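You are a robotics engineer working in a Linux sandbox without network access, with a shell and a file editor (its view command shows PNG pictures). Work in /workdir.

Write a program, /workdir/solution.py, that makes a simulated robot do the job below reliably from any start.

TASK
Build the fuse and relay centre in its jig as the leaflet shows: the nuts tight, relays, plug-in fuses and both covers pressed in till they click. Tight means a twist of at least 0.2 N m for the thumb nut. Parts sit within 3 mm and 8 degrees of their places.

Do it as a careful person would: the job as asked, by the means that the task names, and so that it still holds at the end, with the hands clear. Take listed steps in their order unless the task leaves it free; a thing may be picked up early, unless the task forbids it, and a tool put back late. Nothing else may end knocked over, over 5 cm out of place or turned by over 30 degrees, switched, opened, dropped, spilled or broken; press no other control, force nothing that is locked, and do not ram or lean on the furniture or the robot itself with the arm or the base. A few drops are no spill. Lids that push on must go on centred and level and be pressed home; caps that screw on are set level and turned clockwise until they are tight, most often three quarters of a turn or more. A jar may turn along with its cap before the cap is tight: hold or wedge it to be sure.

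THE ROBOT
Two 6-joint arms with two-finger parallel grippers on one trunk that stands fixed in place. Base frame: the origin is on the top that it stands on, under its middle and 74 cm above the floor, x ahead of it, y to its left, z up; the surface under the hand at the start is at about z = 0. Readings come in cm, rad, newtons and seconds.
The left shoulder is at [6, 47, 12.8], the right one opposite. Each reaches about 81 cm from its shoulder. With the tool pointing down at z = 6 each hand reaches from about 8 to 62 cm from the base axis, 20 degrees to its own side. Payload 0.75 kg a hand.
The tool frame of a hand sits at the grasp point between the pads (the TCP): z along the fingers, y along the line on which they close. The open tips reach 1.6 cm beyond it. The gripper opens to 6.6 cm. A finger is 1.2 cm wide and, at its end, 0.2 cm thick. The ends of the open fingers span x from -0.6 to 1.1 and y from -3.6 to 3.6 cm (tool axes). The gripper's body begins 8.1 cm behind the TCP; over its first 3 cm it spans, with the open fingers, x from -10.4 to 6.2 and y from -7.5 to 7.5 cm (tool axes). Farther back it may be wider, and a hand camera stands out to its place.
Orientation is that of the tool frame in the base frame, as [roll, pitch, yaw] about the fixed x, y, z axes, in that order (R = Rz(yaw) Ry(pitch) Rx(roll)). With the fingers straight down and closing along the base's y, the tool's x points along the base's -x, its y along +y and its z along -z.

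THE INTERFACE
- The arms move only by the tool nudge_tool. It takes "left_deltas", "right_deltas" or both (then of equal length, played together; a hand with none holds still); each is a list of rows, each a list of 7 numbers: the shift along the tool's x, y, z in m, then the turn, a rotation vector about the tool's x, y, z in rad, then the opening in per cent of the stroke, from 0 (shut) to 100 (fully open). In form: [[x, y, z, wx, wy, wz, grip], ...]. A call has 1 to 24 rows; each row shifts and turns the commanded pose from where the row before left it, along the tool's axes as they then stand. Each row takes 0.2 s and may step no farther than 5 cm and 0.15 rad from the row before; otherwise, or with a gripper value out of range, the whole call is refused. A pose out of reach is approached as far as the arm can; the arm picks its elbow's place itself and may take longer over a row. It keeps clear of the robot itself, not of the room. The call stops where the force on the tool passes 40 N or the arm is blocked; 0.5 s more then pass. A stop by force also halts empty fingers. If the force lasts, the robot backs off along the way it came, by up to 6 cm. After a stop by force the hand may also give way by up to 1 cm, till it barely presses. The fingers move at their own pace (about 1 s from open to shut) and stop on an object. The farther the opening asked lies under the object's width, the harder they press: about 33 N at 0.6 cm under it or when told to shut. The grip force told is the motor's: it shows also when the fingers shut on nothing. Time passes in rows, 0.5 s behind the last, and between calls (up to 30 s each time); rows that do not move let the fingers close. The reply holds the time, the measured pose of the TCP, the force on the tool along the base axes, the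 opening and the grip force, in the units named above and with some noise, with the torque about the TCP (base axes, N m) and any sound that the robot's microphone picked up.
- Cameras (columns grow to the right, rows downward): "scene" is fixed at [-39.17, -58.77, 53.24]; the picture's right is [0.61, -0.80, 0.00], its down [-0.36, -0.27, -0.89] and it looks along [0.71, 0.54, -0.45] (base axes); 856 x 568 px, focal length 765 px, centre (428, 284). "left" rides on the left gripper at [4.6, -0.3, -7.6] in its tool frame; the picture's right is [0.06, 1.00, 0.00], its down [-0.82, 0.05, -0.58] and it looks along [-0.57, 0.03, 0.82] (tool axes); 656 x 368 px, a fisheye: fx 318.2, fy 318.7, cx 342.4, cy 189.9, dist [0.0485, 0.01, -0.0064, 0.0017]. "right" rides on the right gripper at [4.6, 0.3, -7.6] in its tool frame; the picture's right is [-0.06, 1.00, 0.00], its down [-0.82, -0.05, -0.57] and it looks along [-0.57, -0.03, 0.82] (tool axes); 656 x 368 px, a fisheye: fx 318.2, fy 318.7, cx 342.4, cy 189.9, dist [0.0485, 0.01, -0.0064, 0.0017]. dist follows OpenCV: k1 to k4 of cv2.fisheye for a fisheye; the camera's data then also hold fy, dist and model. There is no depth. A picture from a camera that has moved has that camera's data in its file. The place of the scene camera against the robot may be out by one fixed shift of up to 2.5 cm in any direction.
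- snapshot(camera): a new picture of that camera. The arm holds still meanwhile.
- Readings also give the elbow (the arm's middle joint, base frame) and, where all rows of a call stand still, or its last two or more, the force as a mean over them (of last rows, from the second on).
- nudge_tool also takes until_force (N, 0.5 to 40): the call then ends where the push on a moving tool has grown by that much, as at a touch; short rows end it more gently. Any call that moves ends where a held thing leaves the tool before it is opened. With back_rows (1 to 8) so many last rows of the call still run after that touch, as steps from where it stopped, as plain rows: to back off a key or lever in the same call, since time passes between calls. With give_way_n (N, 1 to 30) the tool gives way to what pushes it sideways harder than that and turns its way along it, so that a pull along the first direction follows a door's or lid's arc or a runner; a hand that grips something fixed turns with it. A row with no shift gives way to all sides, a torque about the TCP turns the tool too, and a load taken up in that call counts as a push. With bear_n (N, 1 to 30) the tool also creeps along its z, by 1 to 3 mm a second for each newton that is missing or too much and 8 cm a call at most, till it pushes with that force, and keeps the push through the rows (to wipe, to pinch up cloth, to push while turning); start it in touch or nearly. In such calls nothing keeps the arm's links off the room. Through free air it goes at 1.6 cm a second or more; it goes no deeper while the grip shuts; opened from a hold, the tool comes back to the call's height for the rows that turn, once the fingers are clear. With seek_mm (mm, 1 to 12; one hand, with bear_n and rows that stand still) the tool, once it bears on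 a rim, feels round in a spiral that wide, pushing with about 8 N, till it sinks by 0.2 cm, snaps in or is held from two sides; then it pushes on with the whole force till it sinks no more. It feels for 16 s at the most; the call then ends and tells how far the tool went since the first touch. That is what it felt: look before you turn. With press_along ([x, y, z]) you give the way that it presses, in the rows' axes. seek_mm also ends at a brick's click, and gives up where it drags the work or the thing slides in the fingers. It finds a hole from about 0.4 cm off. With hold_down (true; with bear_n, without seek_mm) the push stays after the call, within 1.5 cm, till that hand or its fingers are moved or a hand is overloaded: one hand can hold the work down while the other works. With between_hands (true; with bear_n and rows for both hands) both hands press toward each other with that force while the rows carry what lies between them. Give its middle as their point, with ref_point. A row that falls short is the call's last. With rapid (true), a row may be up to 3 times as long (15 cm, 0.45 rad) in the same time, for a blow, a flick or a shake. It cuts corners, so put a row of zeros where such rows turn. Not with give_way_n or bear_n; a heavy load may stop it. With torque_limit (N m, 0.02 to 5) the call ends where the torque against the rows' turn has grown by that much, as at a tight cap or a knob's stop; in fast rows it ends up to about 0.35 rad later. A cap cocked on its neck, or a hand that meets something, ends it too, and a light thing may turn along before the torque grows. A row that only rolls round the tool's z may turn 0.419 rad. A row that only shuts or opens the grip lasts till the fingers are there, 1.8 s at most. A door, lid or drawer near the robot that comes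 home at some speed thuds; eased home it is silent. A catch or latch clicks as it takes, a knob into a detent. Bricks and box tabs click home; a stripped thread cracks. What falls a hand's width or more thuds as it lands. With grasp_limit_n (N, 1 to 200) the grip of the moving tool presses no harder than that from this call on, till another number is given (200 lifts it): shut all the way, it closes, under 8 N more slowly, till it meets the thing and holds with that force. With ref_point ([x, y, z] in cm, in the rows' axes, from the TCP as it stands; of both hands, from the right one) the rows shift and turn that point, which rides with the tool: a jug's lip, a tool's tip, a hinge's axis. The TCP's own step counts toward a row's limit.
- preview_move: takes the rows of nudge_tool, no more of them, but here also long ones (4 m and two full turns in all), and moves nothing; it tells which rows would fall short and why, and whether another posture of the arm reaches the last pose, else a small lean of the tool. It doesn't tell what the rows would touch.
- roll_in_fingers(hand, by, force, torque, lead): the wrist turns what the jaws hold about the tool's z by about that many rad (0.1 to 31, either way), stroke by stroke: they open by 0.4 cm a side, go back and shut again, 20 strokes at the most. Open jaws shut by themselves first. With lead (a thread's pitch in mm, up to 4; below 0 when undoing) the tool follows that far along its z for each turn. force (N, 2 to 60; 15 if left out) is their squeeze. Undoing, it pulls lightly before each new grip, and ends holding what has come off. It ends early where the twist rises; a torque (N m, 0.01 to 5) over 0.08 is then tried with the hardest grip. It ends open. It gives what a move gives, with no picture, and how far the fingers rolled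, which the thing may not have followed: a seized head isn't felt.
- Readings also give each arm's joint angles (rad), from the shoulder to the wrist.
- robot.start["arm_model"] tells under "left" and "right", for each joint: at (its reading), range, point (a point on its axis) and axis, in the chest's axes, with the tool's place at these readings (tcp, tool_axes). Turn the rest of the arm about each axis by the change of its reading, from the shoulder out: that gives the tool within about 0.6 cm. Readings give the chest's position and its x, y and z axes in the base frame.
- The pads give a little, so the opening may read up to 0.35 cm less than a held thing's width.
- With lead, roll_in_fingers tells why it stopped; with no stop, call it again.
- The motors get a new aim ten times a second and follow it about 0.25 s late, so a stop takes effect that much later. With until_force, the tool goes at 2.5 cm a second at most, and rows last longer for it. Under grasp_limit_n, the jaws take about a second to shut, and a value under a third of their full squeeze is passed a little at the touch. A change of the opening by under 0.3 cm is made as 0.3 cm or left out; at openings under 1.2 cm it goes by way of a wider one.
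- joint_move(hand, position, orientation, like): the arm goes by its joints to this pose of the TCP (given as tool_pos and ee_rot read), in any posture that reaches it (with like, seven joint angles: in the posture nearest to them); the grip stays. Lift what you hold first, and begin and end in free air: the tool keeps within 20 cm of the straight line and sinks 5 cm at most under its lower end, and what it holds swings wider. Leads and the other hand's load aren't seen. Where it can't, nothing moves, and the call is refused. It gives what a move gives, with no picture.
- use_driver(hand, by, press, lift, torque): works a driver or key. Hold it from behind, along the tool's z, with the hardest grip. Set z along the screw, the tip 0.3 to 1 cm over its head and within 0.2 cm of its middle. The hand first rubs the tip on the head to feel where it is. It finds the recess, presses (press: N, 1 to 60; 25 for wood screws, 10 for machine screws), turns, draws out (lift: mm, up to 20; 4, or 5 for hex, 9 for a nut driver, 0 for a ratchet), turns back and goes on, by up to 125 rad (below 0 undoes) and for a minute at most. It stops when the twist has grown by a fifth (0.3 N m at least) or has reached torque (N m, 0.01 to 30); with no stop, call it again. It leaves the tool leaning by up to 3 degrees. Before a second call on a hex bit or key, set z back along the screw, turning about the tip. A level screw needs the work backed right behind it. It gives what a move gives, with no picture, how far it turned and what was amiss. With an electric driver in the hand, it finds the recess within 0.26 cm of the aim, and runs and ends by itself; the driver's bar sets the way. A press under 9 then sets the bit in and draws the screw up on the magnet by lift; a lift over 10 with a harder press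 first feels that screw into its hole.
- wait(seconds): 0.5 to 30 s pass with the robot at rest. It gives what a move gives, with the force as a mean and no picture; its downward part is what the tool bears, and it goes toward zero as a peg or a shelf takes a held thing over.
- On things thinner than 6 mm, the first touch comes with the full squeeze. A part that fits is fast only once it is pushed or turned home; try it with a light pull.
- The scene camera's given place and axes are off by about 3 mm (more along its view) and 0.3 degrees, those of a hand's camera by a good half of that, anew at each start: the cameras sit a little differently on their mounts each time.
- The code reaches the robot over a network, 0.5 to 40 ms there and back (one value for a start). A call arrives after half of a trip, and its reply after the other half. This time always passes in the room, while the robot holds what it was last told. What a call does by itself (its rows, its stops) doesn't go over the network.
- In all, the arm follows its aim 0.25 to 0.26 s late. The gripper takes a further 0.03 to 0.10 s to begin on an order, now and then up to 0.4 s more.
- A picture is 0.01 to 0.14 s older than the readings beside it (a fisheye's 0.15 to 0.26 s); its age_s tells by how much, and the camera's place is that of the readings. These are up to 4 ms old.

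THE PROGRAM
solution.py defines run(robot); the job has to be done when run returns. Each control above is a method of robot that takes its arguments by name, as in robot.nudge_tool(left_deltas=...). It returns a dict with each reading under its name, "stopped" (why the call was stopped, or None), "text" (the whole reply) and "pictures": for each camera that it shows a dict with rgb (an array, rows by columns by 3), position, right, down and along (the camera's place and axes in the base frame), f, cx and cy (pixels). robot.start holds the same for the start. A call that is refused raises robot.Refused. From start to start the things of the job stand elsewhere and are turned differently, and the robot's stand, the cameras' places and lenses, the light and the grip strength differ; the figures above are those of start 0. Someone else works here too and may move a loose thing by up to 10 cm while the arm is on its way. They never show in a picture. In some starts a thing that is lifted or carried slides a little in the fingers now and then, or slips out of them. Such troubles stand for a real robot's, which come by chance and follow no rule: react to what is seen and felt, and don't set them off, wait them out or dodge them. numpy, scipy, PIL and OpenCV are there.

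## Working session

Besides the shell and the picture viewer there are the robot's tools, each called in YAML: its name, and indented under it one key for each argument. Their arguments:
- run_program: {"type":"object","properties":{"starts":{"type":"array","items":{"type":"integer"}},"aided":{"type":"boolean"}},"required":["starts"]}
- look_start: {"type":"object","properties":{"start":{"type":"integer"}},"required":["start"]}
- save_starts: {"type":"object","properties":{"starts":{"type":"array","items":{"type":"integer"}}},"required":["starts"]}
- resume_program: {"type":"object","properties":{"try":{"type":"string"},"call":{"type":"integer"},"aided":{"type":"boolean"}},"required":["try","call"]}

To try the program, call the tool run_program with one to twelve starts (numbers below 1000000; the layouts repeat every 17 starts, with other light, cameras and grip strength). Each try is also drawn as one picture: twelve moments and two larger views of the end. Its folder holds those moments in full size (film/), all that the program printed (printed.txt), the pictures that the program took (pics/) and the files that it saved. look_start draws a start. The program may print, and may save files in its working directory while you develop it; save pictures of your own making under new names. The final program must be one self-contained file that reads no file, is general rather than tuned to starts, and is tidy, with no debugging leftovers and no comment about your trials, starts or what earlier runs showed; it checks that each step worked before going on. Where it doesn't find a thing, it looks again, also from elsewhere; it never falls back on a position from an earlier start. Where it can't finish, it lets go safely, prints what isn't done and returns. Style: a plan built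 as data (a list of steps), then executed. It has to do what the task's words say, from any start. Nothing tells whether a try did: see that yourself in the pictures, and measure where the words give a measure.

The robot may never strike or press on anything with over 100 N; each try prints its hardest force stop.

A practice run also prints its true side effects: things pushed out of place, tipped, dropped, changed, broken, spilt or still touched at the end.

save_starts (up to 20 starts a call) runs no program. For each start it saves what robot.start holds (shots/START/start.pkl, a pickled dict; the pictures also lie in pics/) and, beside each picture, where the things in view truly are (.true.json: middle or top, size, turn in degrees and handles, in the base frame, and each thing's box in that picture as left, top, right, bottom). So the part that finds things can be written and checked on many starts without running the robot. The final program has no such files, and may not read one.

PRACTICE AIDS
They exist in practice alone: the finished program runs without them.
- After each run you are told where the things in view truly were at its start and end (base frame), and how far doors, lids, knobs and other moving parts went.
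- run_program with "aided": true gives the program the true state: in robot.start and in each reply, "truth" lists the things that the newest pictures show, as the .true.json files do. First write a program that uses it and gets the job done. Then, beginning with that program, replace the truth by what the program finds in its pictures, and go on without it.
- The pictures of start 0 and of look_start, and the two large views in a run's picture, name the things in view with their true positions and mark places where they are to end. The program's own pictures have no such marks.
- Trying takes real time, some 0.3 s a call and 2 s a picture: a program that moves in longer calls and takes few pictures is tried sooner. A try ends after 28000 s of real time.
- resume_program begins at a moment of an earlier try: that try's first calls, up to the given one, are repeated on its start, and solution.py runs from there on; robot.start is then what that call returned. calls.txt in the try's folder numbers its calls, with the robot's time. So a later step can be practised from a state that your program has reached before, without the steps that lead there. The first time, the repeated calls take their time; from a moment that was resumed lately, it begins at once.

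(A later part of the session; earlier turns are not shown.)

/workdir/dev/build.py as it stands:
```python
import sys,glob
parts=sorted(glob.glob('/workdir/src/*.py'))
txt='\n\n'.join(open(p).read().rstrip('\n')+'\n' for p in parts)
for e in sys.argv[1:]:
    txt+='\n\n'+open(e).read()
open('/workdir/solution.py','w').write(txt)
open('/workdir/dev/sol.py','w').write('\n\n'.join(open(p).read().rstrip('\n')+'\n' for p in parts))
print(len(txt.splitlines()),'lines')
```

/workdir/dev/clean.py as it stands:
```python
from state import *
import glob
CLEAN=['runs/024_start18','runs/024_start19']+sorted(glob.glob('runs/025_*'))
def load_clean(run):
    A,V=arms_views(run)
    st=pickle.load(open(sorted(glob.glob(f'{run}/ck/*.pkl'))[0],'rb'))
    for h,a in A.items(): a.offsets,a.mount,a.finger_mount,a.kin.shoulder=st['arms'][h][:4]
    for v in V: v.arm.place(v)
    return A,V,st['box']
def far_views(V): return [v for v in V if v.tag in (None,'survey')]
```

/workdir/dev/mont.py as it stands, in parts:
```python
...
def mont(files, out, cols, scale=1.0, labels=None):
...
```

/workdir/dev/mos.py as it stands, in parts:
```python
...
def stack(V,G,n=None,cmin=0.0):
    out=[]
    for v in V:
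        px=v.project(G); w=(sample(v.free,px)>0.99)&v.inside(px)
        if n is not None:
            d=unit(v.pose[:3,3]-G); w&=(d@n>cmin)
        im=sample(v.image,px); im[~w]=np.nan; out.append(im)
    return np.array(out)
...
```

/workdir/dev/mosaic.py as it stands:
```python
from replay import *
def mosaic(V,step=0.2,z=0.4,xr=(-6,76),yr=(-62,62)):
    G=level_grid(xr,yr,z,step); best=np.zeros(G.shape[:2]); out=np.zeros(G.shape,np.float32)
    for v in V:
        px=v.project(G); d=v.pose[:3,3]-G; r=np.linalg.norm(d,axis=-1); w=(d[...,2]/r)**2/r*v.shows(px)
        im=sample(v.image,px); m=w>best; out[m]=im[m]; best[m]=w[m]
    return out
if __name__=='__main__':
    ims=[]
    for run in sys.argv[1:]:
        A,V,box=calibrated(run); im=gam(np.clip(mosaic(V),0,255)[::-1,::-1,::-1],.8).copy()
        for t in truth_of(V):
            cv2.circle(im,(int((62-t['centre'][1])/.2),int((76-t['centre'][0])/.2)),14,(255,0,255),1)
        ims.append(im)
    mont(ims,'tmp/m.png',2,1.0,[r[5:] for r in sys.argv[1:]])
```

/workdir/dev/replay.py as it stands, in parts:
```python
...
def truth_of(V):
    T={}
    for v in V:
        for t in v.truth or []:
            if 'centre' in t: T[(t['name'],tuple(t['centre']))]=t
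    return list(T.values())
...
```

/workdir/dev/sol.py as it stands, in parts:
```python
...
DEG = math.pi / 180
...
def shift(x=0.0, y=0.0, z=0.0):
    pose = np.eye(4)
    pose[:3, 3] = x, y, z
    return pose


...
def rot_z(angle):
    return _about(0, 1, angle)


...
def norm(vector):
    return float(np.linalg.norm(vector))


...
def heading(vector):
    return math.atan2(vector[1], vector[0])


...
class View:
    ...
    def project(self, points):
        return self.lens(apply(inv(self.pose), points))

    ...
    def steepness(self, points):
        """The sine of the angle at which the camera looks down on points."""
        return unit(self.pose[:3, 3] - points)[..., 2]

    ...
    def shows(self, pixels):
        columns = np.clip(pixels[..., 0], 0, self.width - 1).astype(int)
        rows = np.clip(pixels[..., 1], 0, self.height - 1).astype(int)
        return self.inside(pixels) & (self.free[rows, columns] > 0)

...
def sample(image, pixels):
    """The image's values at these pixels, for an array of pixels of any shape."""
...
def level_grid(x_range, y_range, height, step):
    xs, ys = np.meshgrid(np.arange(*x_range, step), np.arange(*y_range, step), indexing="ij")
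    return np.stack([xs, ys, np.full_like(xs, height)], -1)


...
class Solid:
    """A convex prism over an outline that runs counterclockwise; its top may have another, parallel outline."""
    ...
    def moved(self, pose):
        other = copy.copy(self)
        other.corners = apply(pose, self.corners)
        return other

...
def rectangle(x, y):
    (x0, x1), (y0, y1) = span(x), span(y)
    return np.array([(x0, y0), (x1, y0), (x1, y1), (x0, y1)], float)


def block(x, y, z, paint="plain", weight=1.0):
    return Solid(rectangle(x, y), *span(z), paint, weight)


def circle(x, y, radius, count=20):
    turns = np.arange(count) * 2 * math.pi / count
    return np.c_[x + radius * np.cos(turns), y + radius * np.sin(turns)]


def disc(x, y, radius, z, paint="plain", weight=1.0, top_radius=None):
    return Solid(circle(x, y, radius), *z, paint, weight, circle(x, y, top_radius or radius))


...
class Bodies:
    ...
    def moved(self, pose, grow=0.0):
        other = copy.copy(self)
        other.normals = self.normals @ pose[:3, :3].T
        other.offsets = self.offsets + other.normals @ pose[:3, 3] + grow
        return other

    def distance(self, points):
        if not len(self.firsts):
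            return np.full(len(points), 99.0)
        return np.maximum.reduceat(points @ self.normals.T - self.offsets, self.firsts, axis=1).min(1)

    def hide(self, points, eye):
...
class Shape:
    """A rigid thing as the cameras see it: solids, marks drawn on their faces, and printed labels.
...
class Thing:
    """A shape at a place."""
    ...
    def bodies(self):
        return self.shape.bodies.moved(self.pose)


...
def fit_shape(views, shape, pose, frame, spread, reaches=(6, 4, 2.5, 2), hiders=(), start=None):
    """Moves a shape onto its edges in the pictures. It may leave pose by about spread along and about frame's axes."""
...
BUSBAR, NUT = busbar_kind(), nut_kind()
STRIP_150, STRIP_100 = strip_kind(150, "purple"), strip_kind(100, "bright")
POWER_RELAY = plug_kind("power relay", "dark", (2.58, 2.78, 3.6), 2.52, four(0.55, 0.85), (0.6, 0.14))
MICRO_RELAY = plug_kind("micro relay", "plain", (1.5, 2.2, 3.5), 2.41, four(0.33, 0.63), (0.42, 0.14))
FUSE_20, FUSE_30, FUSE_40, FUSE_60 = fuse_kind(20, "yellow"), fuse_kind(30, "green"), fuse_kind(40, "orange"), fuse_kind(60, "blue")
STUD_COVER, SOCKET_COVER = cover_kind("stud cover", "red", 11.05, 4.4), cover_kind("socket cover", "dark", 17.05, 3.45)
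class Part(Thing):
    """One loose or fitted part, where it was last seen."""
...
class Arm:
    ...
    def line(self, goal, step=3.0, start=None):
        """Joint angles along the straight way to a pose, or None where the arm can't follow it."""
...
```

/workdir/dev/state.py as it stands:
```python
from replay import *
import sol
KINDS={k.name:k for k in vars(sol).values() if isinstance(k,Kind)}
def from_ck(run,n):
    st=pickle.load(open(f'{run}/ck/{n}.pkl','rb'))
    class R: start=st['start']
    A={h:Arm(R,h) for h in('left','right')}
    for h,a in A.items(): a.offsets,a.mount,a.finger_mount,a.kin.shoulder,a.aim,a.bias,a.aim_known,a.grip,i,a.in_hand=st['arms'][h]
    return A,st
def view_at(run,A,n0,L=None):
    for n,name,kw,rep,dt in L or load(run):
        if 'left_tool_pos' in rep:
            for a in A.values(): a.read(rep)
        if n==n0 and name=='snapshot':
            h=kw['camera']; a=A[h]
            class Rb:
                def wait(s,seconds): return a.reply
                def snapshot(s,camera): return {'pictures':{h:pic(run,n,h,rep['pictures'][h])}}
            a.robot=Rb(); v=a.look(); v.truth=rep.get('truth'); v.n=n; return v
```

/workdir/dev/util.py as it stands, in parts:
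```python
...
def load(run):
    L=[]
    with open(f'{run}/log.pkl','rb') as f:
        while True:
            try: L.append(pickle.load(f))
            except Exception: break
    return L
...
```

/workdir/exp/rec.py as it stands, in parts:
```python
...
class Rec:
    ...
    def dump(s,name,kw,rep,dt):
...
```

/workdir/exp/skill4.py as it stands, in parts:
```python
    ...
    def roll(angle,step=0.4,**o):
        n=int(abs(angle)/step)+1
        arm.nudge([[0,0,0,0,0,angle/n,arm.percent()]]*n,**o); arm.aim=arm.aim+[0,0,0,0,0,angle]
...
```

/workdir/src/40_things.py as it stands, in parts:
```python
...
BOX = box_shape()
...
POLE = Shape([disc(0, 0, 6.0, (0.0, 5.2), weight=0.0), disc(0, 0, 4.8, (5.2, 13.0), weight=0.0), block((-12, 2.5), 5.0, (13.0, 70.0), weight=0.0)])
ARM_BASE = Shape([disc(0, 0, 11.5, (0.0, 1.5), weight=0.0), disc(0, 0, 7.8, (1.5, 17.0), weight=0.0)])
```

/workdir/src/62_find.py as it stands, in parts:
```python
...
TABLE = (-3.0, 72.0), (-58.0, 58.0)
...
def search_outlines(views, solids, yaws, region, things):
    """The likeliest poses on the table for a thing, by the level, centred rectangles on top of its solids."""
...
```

View /workdir/tmp/m.png

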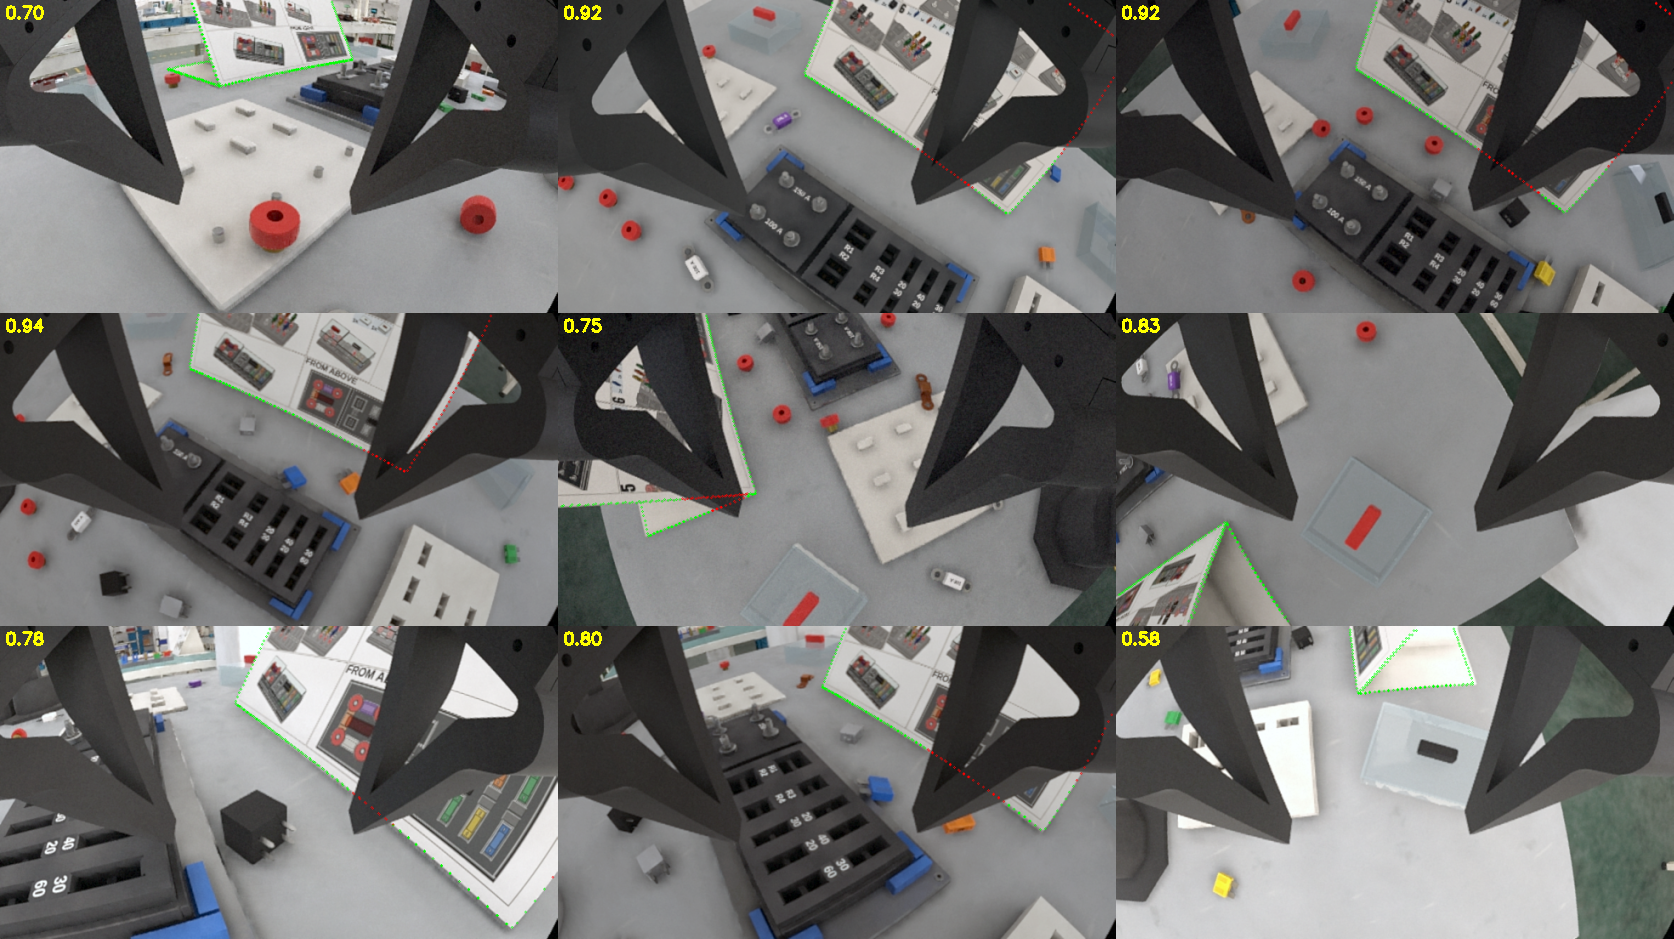

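```bash
cd /workdir; export OMP_NUM_THREADS=1 OPENBLAS_NUM_THREADS=1; cat >> src/40_things.py <<'EOF'


def pocket_tray_shape():
    sizes = [(3.09, 2.88)] * 2 + [(2.5, 1.79)] * 2 + [(3.18, 1.18)] * 6
    marks = [(rectangle(*size) + (5.0 * (i // 3) - 7.5, 5.0 - 5.0 * (i % 3)), 2.36, "dark", 1) for i, size in enumerate(sizes)]
    return Shape([block(21.0, 16.0, (0.0, 2.36), "bright")], marks, step=0.5)


def peg_tray_shape():
    solids = [block(20.9, 18.9, (0.0, 0.75), "bright")]
    solids += [Solid(rectangle(1.55, 2.4) + (x, 5.42), 0.75, 1.5, "bright") for x in (5.65, 0.42)]
    solids += [Solid(rectangle(2.3, 1.1) + (x, y), 0.75, 1.5, "bright") for x in (6.05, 0.0) for y in (-0.83, -6.21)]
    solids += [disc(-7.0, y, 0.32, (0.75, 1.55), "dark") for y in (-6.93, -2.31, 2.31, 6.93)]
    return Shape(solids, step=0.4)


def leaflet_shape():
    board = Solid(rectangle((-9.4, -9.1), 42.15), 0.17, 26.2, "bright", top_outline=rectangle((5.1, 5.4), 42.15))
    return Shape([block(18.5, 42.15, (0.0, 0.17), "bright"), board], step=0.7)


POCKET_TRAY, PEG_TRAY, LEAFLET = pocket_tray_shape(), peg_tray_shape(), leaflet_shape()
EOF
cat >> src/62_find.py <<'EOF'


def find_standing(views, shape, solids, things, yaws):
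    """The best fit of a large thing that stands level on the table."""
    floor = shift(z=-shape.low[2])
    fits = []
    for _, pose in search_outlines(views, [solid.moved(floor) for solid in solids], np.array(yaws) * DEG, TABLE, things)[:2]:
        near = [view for view in views if view.steepness(pose[:3, 3]) > 0.45]
        hiders = [thing.bodies for thing in things if thing.shape.opaque]
        for turn in (0.0, math.pi) if len(shape.solids) + shape.is_mark.sum() > 2 else (0.0,):
            start = pose @ rot_z(turn) @ floor
            fits.append(fit_shape(near, shape, start, start, (0.5, 0.5, 0.02, 0.002, 0.002, 0.05), (6, 3, 2), hiders))
    return max(fits, key=lambda fit: fit.score)
EOF
python3 dev/build.py; cat > tmp/f4.py <<'EOF'
import sys,time; sys.path.insert(0,'/workdir/dev')
from clean import *
out={};rows=[]
for run in CLEAN:
    A,V,box=load_clean(run); F=far_views(V); t=time.time()
    things=[Thing(BOX,box),Thing(POLE,np.eye(4))]+[Thing(ARM_BASE,shift(6,47*s)) for s in (1,-1)]; res={}
    for name,S,n,yaws in (('POCKET_TRAY',POCKET_TRAY,1,range(-90,90,3)),('PEG_TRAY',PEG_TRAY,1,range(-90,90,3)),('LEAFLET',LEAFLET,1,range(-30,31,2)),('stud cover',STUD_COVER.shape,2,range(0,180,5)),('socket cover',SOCKET_COVER.shape,2,range(0,180,5))):
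        f=find_standing(F,S,S.solids[:n],things,yaws); things.append(Thing(S,f.pose)); res[name]=f.pose
        print('%.2f'%f.score,f.pose[:2,3].round(1),round(heading(f.pose[:,0])/DEG),end=' | ')
    print('%.1fs'%(time.time()-t)); out[run]=res
    for v in V:
        if isinstance(v.tag,tuple) and v.tag[3]==0:
            P=np.array(v.tag[2])+[.5,.13,.1]; px=v.project(P+level_grid((-.4,.41),(-.4,.41),0.3,.2)); c=np.median(sample(v.image,px).reshape(-1,3),0)
            rows.append((v.tag[1],c,np.median(v.grey[v.free>0])))
pickle.dump(out,open('data/fix2.pkl','wb')); pickle.dump(rows,open('data/cols.pkl','wb'))
im=np.full((700,700,3),255,np.uint8)
for n,c,tb in rows:
    l=np.log(c+8); a=(l[0]-l[1]); b=(l[1]-l[2])
    cv2.circle(im,(int(300+a*180),int(400-b*180)),4,tuple(int(x) for x in c[::-1]),-1)
for k in (-1,0,1,2): cv2.line(im,(300+180*k,0),(300+180*k,700),(200,200,200)); cv2.line(im,(0,400-180*k),(700,400-180*k),(200,200,200))
cv2.imwrite('tmp/m.png',im)
for name in ('power relay','micro relay','strip fuse'): print(name,np.sort([round(float(c.mean()/tb),2) for n,c,tb in rows if n==name]))
EOF
python3 tmp/f4.py
```

```text
1504 lines
0.78 [ 31.  -38.3] -1 | 0.49 [28.8 24.3] -4 | 0.63 [58.6 -4.5] -5 | 0.42 [51. 33.] 116 | 0.49 [ 56.7 -41.4] 130 | 7.8s
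0.65 [ 31.6 -28. ] 0 | 0.28 [29.8 34.2] 3 | 0.45 [58.   3.7] -6 | 0.23 [49.5 41.5] 154 | 0.36 [ 53.2 -26.7] 85 | 7.4s
0.61 [ 31.  -27.9] 0 | 0.42 [30.7 34.6] 0 | 0.51 [61.1  0.6] -4 | 0.34 [57.5 34.2] 100 | 0.34 [ 58.5 -38.9] 9 | 7.5s
0.69 [ 32.  -37.4] 1 | 0.45 [30.9 25.1] 1 | 0.57 [58.8 -6.5] 1 | 0.34 [57.9 29.7] 24 | 0.41 [ 58.7 -39.7] 67 | 7.5s
0.65 [ 30.7 -28.4] -1 | 0.44 [31.8 34. ] -1 | 0.48 [59.5  3.3] 0 | 0.34 [58.8 42.6] 25 | 0.39 [ 61.5 -31.6] 152 | 7.5s
0.77 [ 31.3 -37.9] 1 | 0.46 [30.2 24.3] -2 | 0.59 [61.6 -5.3] -5 | 0.38 [51.9 28.9] 21 | 0.42 [ 55.6 -36.4] 106 | 7.5s
0.73 [ 31.5 -38.5] 0 | 0.40 [35.4 26.4] 5 | 0.54 [60.9 -4.7] -3 | 0.29 [57.7 31.7] 6 | 0.44 [ 56.7 -50.6] -4 | 7.5s
0.62 [ 30.6 -27.7] 0 | 0.46 [31.2 35. ] -1 | 0.60 [59.4  7.3] 15 | 0.36 [54.7 43.1] 32 | 0.30 [ 61.8 -32.5] 17 | 7.1s
0.56 [ 30.8 -33. ] 0 | 0.41 [32.1 28. ] 4 | 0.45 [59.1  6.6] 0 | 0.33 [55.5 38.5] 14 | 0.40 [ 54.8 -48. ] 40 | 7.8s
0.78 [ 31.3 -38.3] 0 | 0.36 [31.7 24.2] 0 | 0.64 [61.3 -6.3] 4 | 0.27 [56.7 27.8] 12 | 0.40 [ 50.8 -40.5] 0 | 7.4s
0.62 [ 30.8 -28.1] 0 | 0.47 [35.1 37.2] 3 | 0.57 [58.5  4.7] 4 | 0.38 [55.3 42. ] 77 | 0.36 [ 56.6 -33.2] 18 | 7.1s
0.69 [ 30.7 -38.2] -1 | 0.48 [20.  26.8] 15 | 0.53 [58.3 -6.2] 8 | 0.32 [45.5 26.6] 148 | 0.40 [ 61.4 -38.5] 77 | 7.2s
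power relay [0.11 0.11 0.13 0.13 0.13 0.14 0.14 0.14 0.14 0.15 0.15 0.16 0.17 0.19 0.2  0.2  0.22 0.25 0.27 1.47]
micro relay [0.96 1.   1.   1.   1.03 1.04 1.04 1.07 1.07 1.12 1.15 1.16 1.16 1.18 1.2  1.22 1.42 1.74]
strip fuse [0.66 0.68 0.69 0.7  0.7  0.7  0.7  0.74 0.74 0.79 1.08 1.54 1.55 1.58 1.6  1.63 1.67 1.71 1.74 1.74]
```

View /workdir/tmp/m.png

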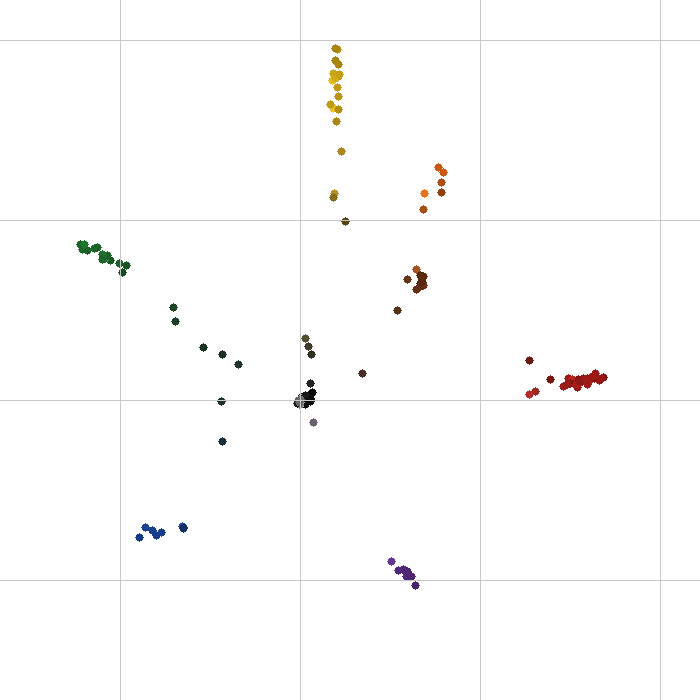

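```bash
cd /workdir; export OMP_NUM_THREADS=1 OPENBLAS_NUM_THREADS=1; cat >> dev/clean.py <<'EOF'
FIX=pickle.load(open('/workdir/data/fix2.pkl','rb')) if os.path.exists('/workdir/data/fix2.pkl') else {}
def things_of(run,box):
    T=[Thing(BOX,box),Thing(POLE,np.eye(4))]+[Thing(ARM_BASE,shift(6,47*s)) for s in (1,-1)]
    for n,p in FIX[run].items(): T.append(Part(KINDS[n],p) if n in KINDS else Thing(getattr(sol,n),p))
    return T
OFF=np.array([.45,.12,.05])
def family(kind): 
    n=kind.name
    return 'strip fuse' if 'strip' in n else 'plug-in fuse' if 'fuse' in n else 'copper busbar' if n=='busbar' else n
EOF
cat > src/63_spot.py <<'EOF'
# Each paint's colour, as the logarithms of red over green and of green over blue.
HUES = {"red": (1.55, 0.1), "yellow": (0.2, 1.75), "orange": (0.76, 1.2), "copper": (0.67, 0.63),
        "green": (-1.12, 0.8), "blue": (-0.8, -0.73), "purple": (0.6, -0.95)}
LEVELS = (0.7, 1.7, 2.8, 4.0, 5.2)


def likeness(view, paint):
    """How much each pixel looks like a paint (0 to 1); for the grey paints, how bright it is."""
    logarithm = view.logarithm
    chroma = logarithm[..., :2] - logarithm[..., 1:]
    if paint in HUES:
        hue = np.float32(HUES[paint])
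        along, across = chroma @ hue / (hue @ hue), chroma @ (hue[::-1] * np.float32((1, -1))) / (hue @ hue)
        return np.clip(4 * along - 1.6, 0, 1) * np.clip(1.8 - 9 * np.abs(across), 0, 1) * np.clip(5 - 3 * along, 0, 1)
    table = view.project(level_grid(*TABLE, 0.0, 2.0).reshape(-1, 3))
    level = logarithm.mean(2) - math.log(np.percentile(sample(view.grey, table[view.shows(table)]), 60) + 8)
    if paint == "dark":
        return np.clip(-2.5 * level - 1.7, 0, 1) * np.clip(2.5 - 5 * np.abs(chroma).max(2), 0, 1)
    return level - 1.5 * np.abs(chroma).max(2)


def stand_out(paint, middle, ring):
    """How well a spot stands out in a paint, from the likeness in its middle and on a ring round it."""
    if paint in ("plain", "bright"):
        lighter = np.clip((middle - ring) / (0.15 if paint == "plain" else 0.45), -1, 1)
        fitting = np.clip(1.8 - 3.5 * np.abs(middle - (0.05 if paint == "plain" else 0.4)), 0, 1)
        return np.clip(lighter.mean(0), 0, 1) ** 2 * fitting
    return middle


def spots(views, paint, things, region=TABLE, most=12):
    """Places where the pictures agree on something small of this paint: (how well, place), the best first."""
    step = 0.4
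    images = [likeness(view, paint) for view in views]
    ring = np.round(circle(0, 0, 1.7 / step, 12)).astype(int)
    grids = np.stack([level_grid(*region, level, step) for level in LEVELS])
    total, count = np.zeros(grids.shape[:3]), np.zeros(grids.shape[:3])
    for view, image in zip(views, images):
        for level, grid in enumerate(grids):
            pixels = view.project(grid)
            weight = view.shows(pixels) * (view.steepness(grid) > 0.5)
            values = sample(image, pixels)
            around = np.array([np.roll(values, tuple(offset), (0, 1)) for offset in ring]) if paint in ("plain", "bright") else None
            total[level] += weight * stand_out(paint, cv2.GaussianBlur(values, (0, 0), 0.5 / step), around)
            count[level] += weight
    merit = total / (count + 0.7)
    peaks = np.argwhere((merit == ndimage.maximum_filter(merit, (9, 7, 7))) & (merit > 0.1))
    places = np.array([grids[tuple(peak)] for peak in peaks]).reshape(-1, 3)
    outside = np.min([thing.bodies.distance(places) for thing in things], axis=0) > 0.25
    found = []
    for place in places[outside]:
        points = place + np.c_[np.vstack([circle(0, 0, 0.55, 6), ring * step]), np.zeros(18)]
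        values = []
        for view, image in zip(views, images):
            pixels = view.project(points)
            if view.steepness(place) > 0.5 and view.shows(pixels[:6]).all():
                if not any(thing.bodies.hide(points[:6], view.pose[:3, 3]).any() for thing in things if thing.shape.opaque):
                    seen = sample(image, pixels)
                    values.append(stand_out(paint, seen[:6].mean(), seen[6:]))
        found.append((sum(values) / (len(values) + 0.5), place))
    return sorted(found, key=lambda spot: -spot[0])[:most]
EOF
python3 dev/build.py; cat > tmp/s1.py <<'EOF'
import sys,time; sys.path.insert(0,'/workdir/dev')
from clean import *
K=[(BUSBAR,1),(STRIP_150,1),(STRIP_100,1),(NUT,4),(POWER_RELAY,2),(MICRO_RELAY,2),(FUSE_20,2),(FUSE_30,2),(FUSE_40,1),(FUSE_60,1)]
for run in CLEAN[int(sys.argv[1]):int(sys.argv[2])]:
    A,V,box=load_clean(run); F=far_views(V); t=time.time(); things=things_of(run,box); T=truth_of(F)
    s=run[9:]+' '
    for k,n in K:
        S=spots(F,k.paint,things)
        s+=k.paint+': '
        for sc,p in S[:n+2]:
            d=min([norm((np.array(t['centre'])+OFF-p)[:2]) for t in T if t['name']==family(k)]+[9])
            s+=('%.2f'%sc)[1:]+('* ' if d<1.6 else ' ')
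    print(s,'%.0fs'%(time.time()-t),flush=True)
EOF
(python3 tmp/s1.py 0 6 > tmp/o1.txt &  python3 tmp/s1.py 6 12 > tmp/o2.txt; wait); cat tmp/o1.txt tmp/o2.txt
```

```text
1567 lines
start18 copper: .92* .23 .16 purple: bright: .76* .44 .38 red: .95* .94* .93* .88* .15 .15 dark: .97 .97 .96 .96 plain: .73* .72 .72* .45 yellow: .94* .92* .22 .21 green: .91* .86* .15 .13 orange: .91* .48 .32 blue: .92* .18 .12  10s
start19 copper: .25 .21 .20 purple: .80* bright: .47* .38 .38 red: .90* .90* .87 .84* .22 .15 dark: .96 .96 .96* .95 plain: .83* .60 .57* .43 yellow: .92* .66* .20 .19 green: .97* .92* .12 orange: .91* .37 blue: .90* .54 .18  11s
start20 copper: .86* .30 .21 purple: .73* .23 bright: .66* .38 .33 red: .94 .92* .90* .89* .24 .15 dark: .97 .97* .97 .95 plain: .69* .64* .56 .53 yellow: .94* .91* .21 .15 green: .96* .94* .26 .22 orange: .96* .36 .15 blue: .91* .14  11s
start21 copper: .85* .19 .18 purple: .83* bright: .68* .44 .42 red: .88* .87 .83* .78* .15 .00 dark: .96* .96 .94* .94 plain: .86* .68* .66 .47 yellow: .93* .86* .18 .18 green: .95* .89* .00 .00 orange: .82* .41 blue: .94* .14  11s
start22 copper: .84* .28 .19 purple: .72* bright: .57* .42 .38 red: .89* .88* .87* .83* .22 .18 dark: .97 .96 .96 .96 plain: .77* .76* .70 .47 yellow: .95* .92* .15 .15 green: .95* .93* orange: .95 .23 .15 blue: .95* .17 .16  10s
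start23 copper: .89* .21 .15 purple: .80* bright: .53* .46 .41 red: .92* .92* .89* .71* .22 .22 dark: .96 .96 .96 .96 plain: .90* .70* .68 .55 yellow: .95* .95* .21 .13 green: .93* .93* .00 orange: .89* .42 .00 blue: .86* .16 .15*  11s
start24 copper: .33 .30 purple: .76* .22 bright: .77* .45 .38 red: .91* .91* .90* .85* .32 .18 dark: .96 .95 .95 .94 plain: .71* .63* .59 .50 yellow: .95* .89* .25 .23 green: .94* .86* .22 .18 orange: .93* .20 .00 blue: .92* .18 .15  10s
start26 copper: .91* .27 .26 purple: .80* bright: .64* .33 .28 red: .91* .87* .87* .86 .22 .22 dark: .96* .95 .94 .94 plain: .91* .82* .46 .39 yellow: .95 .94* .19 .16 green: .96* .92* .12 orange: .91* .20 blue: .92* .09  11s
start27 copper: .88* .40 .26 purple: .81* bright: .66* .39 .39 red: .93 .91* .89* .82* .13 .13 dark: .96 .96 .94 .94 plain: .85* .80* .52* .48 yellow: .95* .91* .22 .14 green: .95* .91* orange: .92* .28 .20 blue: .95*  11s
start28 copper: .84* .32 .24 purple: .76* bright: .59* .42 .38 red: .90* .86* .86* .83* .27 .00 dark: .97 .96 .96 .96 plain: .87* .78* .50 .48 yellow: .96* .96* .18 .17 green: .95* .93* .00 .00 orange: .89* .26 blue: .94* .21 .20  10s
start29 copper: .87* .37 .29 purple: .80* bright: .73* .39 .39 red: .92* .89* .82* .78* .18 .18 dark: .96 .96* .96 .94 plain: .83 .79* .75 .52 yellow: .95* .93* .25 .23 green: .97* .90* .29 .17 orange: .95* .30 .15 blue: .92* .24 .15  11s
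start30 copper: .84* .33 .27 purple: .90* bright: .59* .42 .34 red: .94* .93* .91* .89* .13 .12 dark: .96 .96 .96 .93 plain: .75* .73 .72* .54 yellow: .89* .86* .00 .00 green: .97* .96* .17 .00 orange: .95* .22 blue: .89* .16 .14  11s
```

```bash
cd /workdir; export OMP_NUM_THREADS=1 OPENBLAS_NUM_THREADS=1; cat > tmp/s2.py <<'EOF'
import sys,time; sys.path.insert(0,'/workdir/dev')
from clean import *
from mosaic import mosaic
ims=[]
for run in CLEAN[1:3]:
    A,V,box=load_clean(run); F=far_views(V); t=time.time(); things=things_of(run,box); T=truth_of(F)
    im=gam(np.clip(mosaic(F,.15),0,255)[::-1,::-1,::-1],.7).copy()
    for paint,col in (('dark',(0,255,0)),('plain',(255,0,255)),('bright',(0,200,255))):
        for sc,p in spots(F,paint,things,most=30):
            if sc>.35:
                c=(int((62-p[1])/.15),int((76-p[0])/.15)); cv2.circle(im,c,9,col,1); cv2.putText(im,'%d@%.0f'%(sc*100,p[2]),(c[0]+8,c[1]),0,.4,col,1)
    ims.append(im)
mont(ims,'tmp/m.png',2,1.0,['19','20'])
EOF
python3 tmp/s2.py
```

```text
(no output)
```

View /workdir/tmp/m.png

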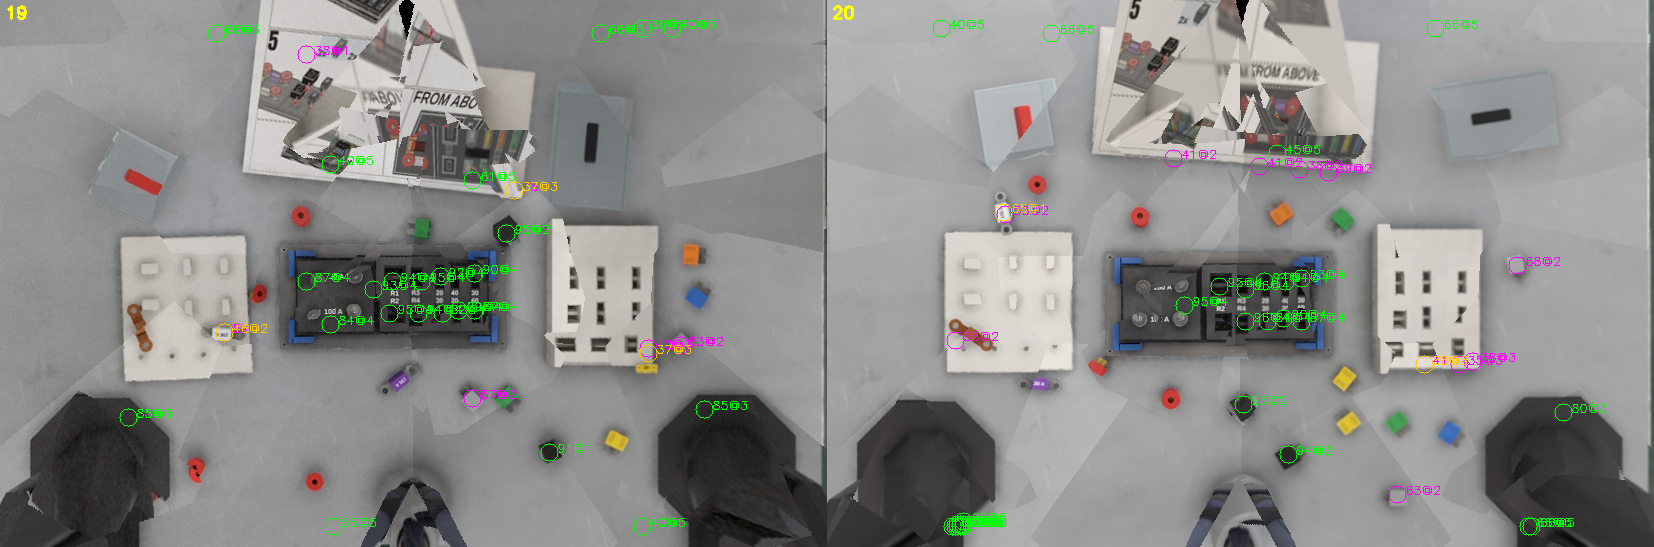

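```bash
cd /workdir; export OMP_NUM_THREADS=1 OPENBLAS_NUM_THREADS=1; cat > src/63_spot.py <<'EOF'
# Each paint's colour, as the logarithms of red over green and of green over blue.
HUES = {"red": (1.55, 0.1), "yellow": (0.2, 1.75), "orange": (0.76, 1.2), "copper": (0.67, 0.63),
        "green": (-1.12, 0.8), "blue": (-0.8, -0.73), "purple": (0.6, -0.95)}
# Each grey paint: the logarithm of its brightness against the table's, how far that may be off,
# how much lighter it is than a ring round it, and that ring's radius.
GREYS = {"dark": (-1.6, 0.9, -0.7, 2.5), "plain": (0.05, 0.5, 0.15, 1.7), "bright": (0.4, 0.5, 0.4, 1.7)}
LEVELS = (0.6, 1.4, 2.2, 3.1, 4.2, 5.2)


def likeness(view, paint):
    """How much each pixel looks like a colour (0 to 1); for the grey paints, how bright it is."""
    logarithm = view.logarithm
    chroma = logarithm[..., :2] - logarithm[..., 1:]
    if paint in HUES:
        hue = np.float32(HUES[paint])
        along, across = chroma @ hue / (hue @ hue), chroma @ (hue[::-1] * np.float32((1, -1))) / (hue @ hue)
        return np.clip(4 * along - 1.6, 0, 1) * np.clip(1.8 - 9 * np.abs(across), 0, 1) * np.clip(5 - 3 * along, 0, 1)
    table = view.project(level_grid(*TABLE, 0.0, 2.0).reshape(-1, 3))
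    level = np.log(view.grey + 8) - math.log(np.percentile(sample(view.grey, table[view.shows(table)]), 60) + 8)
    return level + np.maximum(np.abs(chroma[..., 0]), np.abs(chroma[..., 1])) * (1.0 if paint == "dark" else -1.5)


def stand_out(paint, middle, ring):
    """How well a spot stands out in a paint, from the likeness in its middle and on a ring round it."""
    if paint in HUES:
        return middle
    level, leeway, contrast, _ = GREYS[paint]
    lighter = np.clip((middle - np.array(list(ring))) / contrast, -1, 1).mean(0)
    return np.clip(lighter, 0, 1) ** 2 * np.clip(2 - 2 * np.abs(middle - level) / leeway, 0, 1)


def spots(views, kinds, things, region=TABLE):
    """Places where the pictures agree on something small in a kind's paint: (how well, kind, place), the best first."""
    step = 0.4
    grids = np.stack([level_grid(*region, level, step) for level in LEVELS])
    coarse = grids[:, ::2, ::2]
    room = np.min([[thing.bodies.distance(grid.reshape(-1, 3)) for grid in coarse] for thing in things], axis=0)
    room = np.stack([cv2.resize(level, grids.shape[2:0:-1]) for level in room.reshape(coarse.shape[:3])])
    rings = {kind: circle(0, 0, GREYS.get(kind.paint, (1.7,))[-1], 12) for kind in kinds}
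    total, count = {kind: np.zeros(room.shape, np.float32) for kind in kinds}, np.zeros(room.shape, np.float32)
    images = [{kind: np.float16(likeness(view, kind.paint)) for kind in kinds} for view in views]
    for view, own in zip(views, images):
        pixels = view.project(grids)
        weight = view.shows(pixels) & (view.steepness(grids) > 0.5)
        count += weight
        for kind in kinds:
            for level, values in enumerate(sample(np.float32(own[kind]), pixels)):
                ring = (np.roll(values, np.round(offset / step).astype(int), (0, 1)) for offset in rings[kind])
                total[kind][level] += weight[level] * stand_out(kind.paint, cv2.GaussianBlur(values, (0, 0), 0.5 / step), ring)
    found = []
    for kind in kinds:
        merit = total[kind] / (count + 0.7) * (room > 0.27 * np.min(kind.shape.high - kind.shape.low))
        peaks = (merit == ndimage.maximum_filter(merit, (7, 7, 7))) & (merit > 0.1)
        found += [(kind, place) for place in grids[peaks][np.argsort(-merit[peaks])[:12]]]
    points = np.array([place + np.c_[np.vstack([circle(0, 0, 0.55, 6), rings[kind]]), np.zeros(18)] for kind, place in found])
    total, count = np.zeros(len(found)), np.zeros(len(found))
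    for view, own in zip(views, images) if found else ():
        pixels = view.project(points)
        hidden = np.any([thing.bodies.hide(points[:, :6].reshape(-1, 3), view.pose[:3, 3]) for thing in things if thing.shape.opaque], 0)
        clear = (view.shows(pixels[:, :6]) & ~hidden.reshape(-1, 6) & (view.steepness(points[:, :6]) > 0.5)).all(1)
        for index in np.flatnonzero(clear):
            values = sample(np.float32(own[found[index][0]]), pixels[index])
            total[index] += stand_out(found[index][0].paint, values[:6].mean(), values[6:])
        count += clear
    return sorted(((merit, *spot) for merit, spot in zip(total / (count + 0.5), found)), key=lambda spot: -spot[0])
EOF
python3 dev/build.py; cat > tmp/s1.py <<'EOF'
import sys,time; sys.path.insert(0,'/workdir/dev')
from clean import *
K=[(BUSBAR,1),(STRIP_150,1),(STRIP_100,1),(NUT,4),(POWER_RELAY,2),(MICRO_RELAY,2),(FUSE_20,2),(FUSE_30,2),(FUSE_40,1),(FUSE_60,1)]
for run in CLEAN[int(sys.argv[1]):int(sys.argv[2])]:
    A,V,box=load_clean(run); F=far_views(V); t=time.time(); things=things_of(run,box); T=truth_of(F)
    s=run[14:]+' '; SS=spots(F,[k for k,n in K],things)
    for k,n in K:
        S=[(a,c) for a,b,c in SS if b is k]
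        s+=k.paint[:3]+': '
        for sc,p in S[:n+1+(k.paint in GREYS)]:
            d=min([norm((np.array(t['centre'])+OFF-p)[:2]) for t in T if t['name']==family(k)]+[9])
            s+=('%.2f'%sc)[2:]+('* ' if d<1.6 else ' ')
    print(s,'%.0fs'%(time.time()-t),flush=True)
EOF
(python3 tmp/s1.py 0 6 > tmp/o1.txt &  python3 tmp/s1.py 6 12 > tmp/o2.txt; wait); cat tmp/o1.txt tmp/o2.txt
```

```text
1571 lines
18 cop: 87* 14 pur: 68* 13 bri: 86* 49 37 red: 96* 94* 94* 91* 27 dar: 77* 74* 56 45 pla: 85* 82* 79 43 yel: 95* 92* 22 gre: 91* 86* 00 ora: 91* 48 blu: 92* 43  4s
19 cop: 81* 26 pur: 79* bri: 44* 39 38 red: 94* 90* 86* 84 37 dar: 75* 73* 56 48 pla: 87* 62* 59 49 yel: 92* 66* 20 gre: 97* 92* 12 ora: 91* 32 blu: 90* 51  4s
20 cop: 87* 27 pur: 73* 23 bri: 74* 38 37 red: 92* 89 89* 88* 41 dar: 76* 74* 57 56 pla: 73 72* 63* 52 yel: 94* 91* 22 gre: 96* 94* 26 ora: 95* 38 blu: 91* 51  4s
21 cop: 81* 24 pur: 82* bri: 64* 45 34 red: 90* 89 87* 85* 38 dar: 76* 74* 49 49 pla: 88* 75* 74 01 yel: 93* 86* 18 gre: 95* 89* 00 ora: 80* 34 blu: 94* 44  4s
22 cop: 83* 18 pur: 79* bri: 79* 41 38 red: 87* 86* 85* 82* 25 dar: 81* 79* 67 49 pla: 82* 82* 66 57 yel: 95* 92* 18 gre: 95* 93* ora: 96 25 blu: 95* 37  4s
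23 cop: 88* 82 pur: 88* bri: 62* 46 45 red: 94* 92* 89* 80* 42 dar: 86* 86* 86* 86* pla: 90* 67* 62 52 yel: 95* 95* 13 gre: 94* 91* ora: 89* 37 blu: 86* 40  4s
24 cop: 76* 39 pur: 77* bri: 73* 43 33 red: 92* 90* 88* 86* 44 dar: 86* 69* 64 44 pla: 72* 69* 62 09 yel: 95* 89* 22 gre: 94* 86* 22 ora: 92* 25 blu: 92* 51  4s
26 cop: 88* 28 pur: 81* bri: 64* 33 31 red: 92* 88* 86 85* 37 dar: 72* 71* 56 50 pla: 82* 79* 47 40 yel: 95* 94* 19 gre: 96* 92* 18 ora: 92* 23 blu: 92* 42  4s
27 cop: 88* 40 pur: 80* bri: 65* 45 37 red: 92* 91 90* 82* 37 dar: 71* 64* 53 50 pla: 85* 83* 54 49* yel: 94* 91* 22 gre: 95* 91* ora: 93* 28 blu: 95* 45  4s
28 cop: 86* 28 pur: 79* bri: 52* 48 46 red: 90* 87* 83* 83* 41 dar: 79* 72* 55 48 pla: 92* 81* 52 48 yel: 96* 96* 18 gre: 95* 92* 00 ora: 91* 25 blu: 94* 47  4s
29 cop: 94* 38 pur: 82* bri: 71* 34 28 red: 90* 89* 87* 77* 33 dar: 89* 67* 64 53 pla: 83* 80* 80 02 yel: 96* 93* 25 gre: 97* 89* 29 ora: 95* 33 blu: 93* 35  4s
30 cop: 91* 30 pur: 90* bri: 74* 46 45 red: 94* 93* 93* 91* 36 dar: 83* 82* 59 48 pla: 88* 84 72* 49 yel: 89* 89* 00 gre: 97* 96* 17 ora: 95* 22 blu: 88* 48  4s
```

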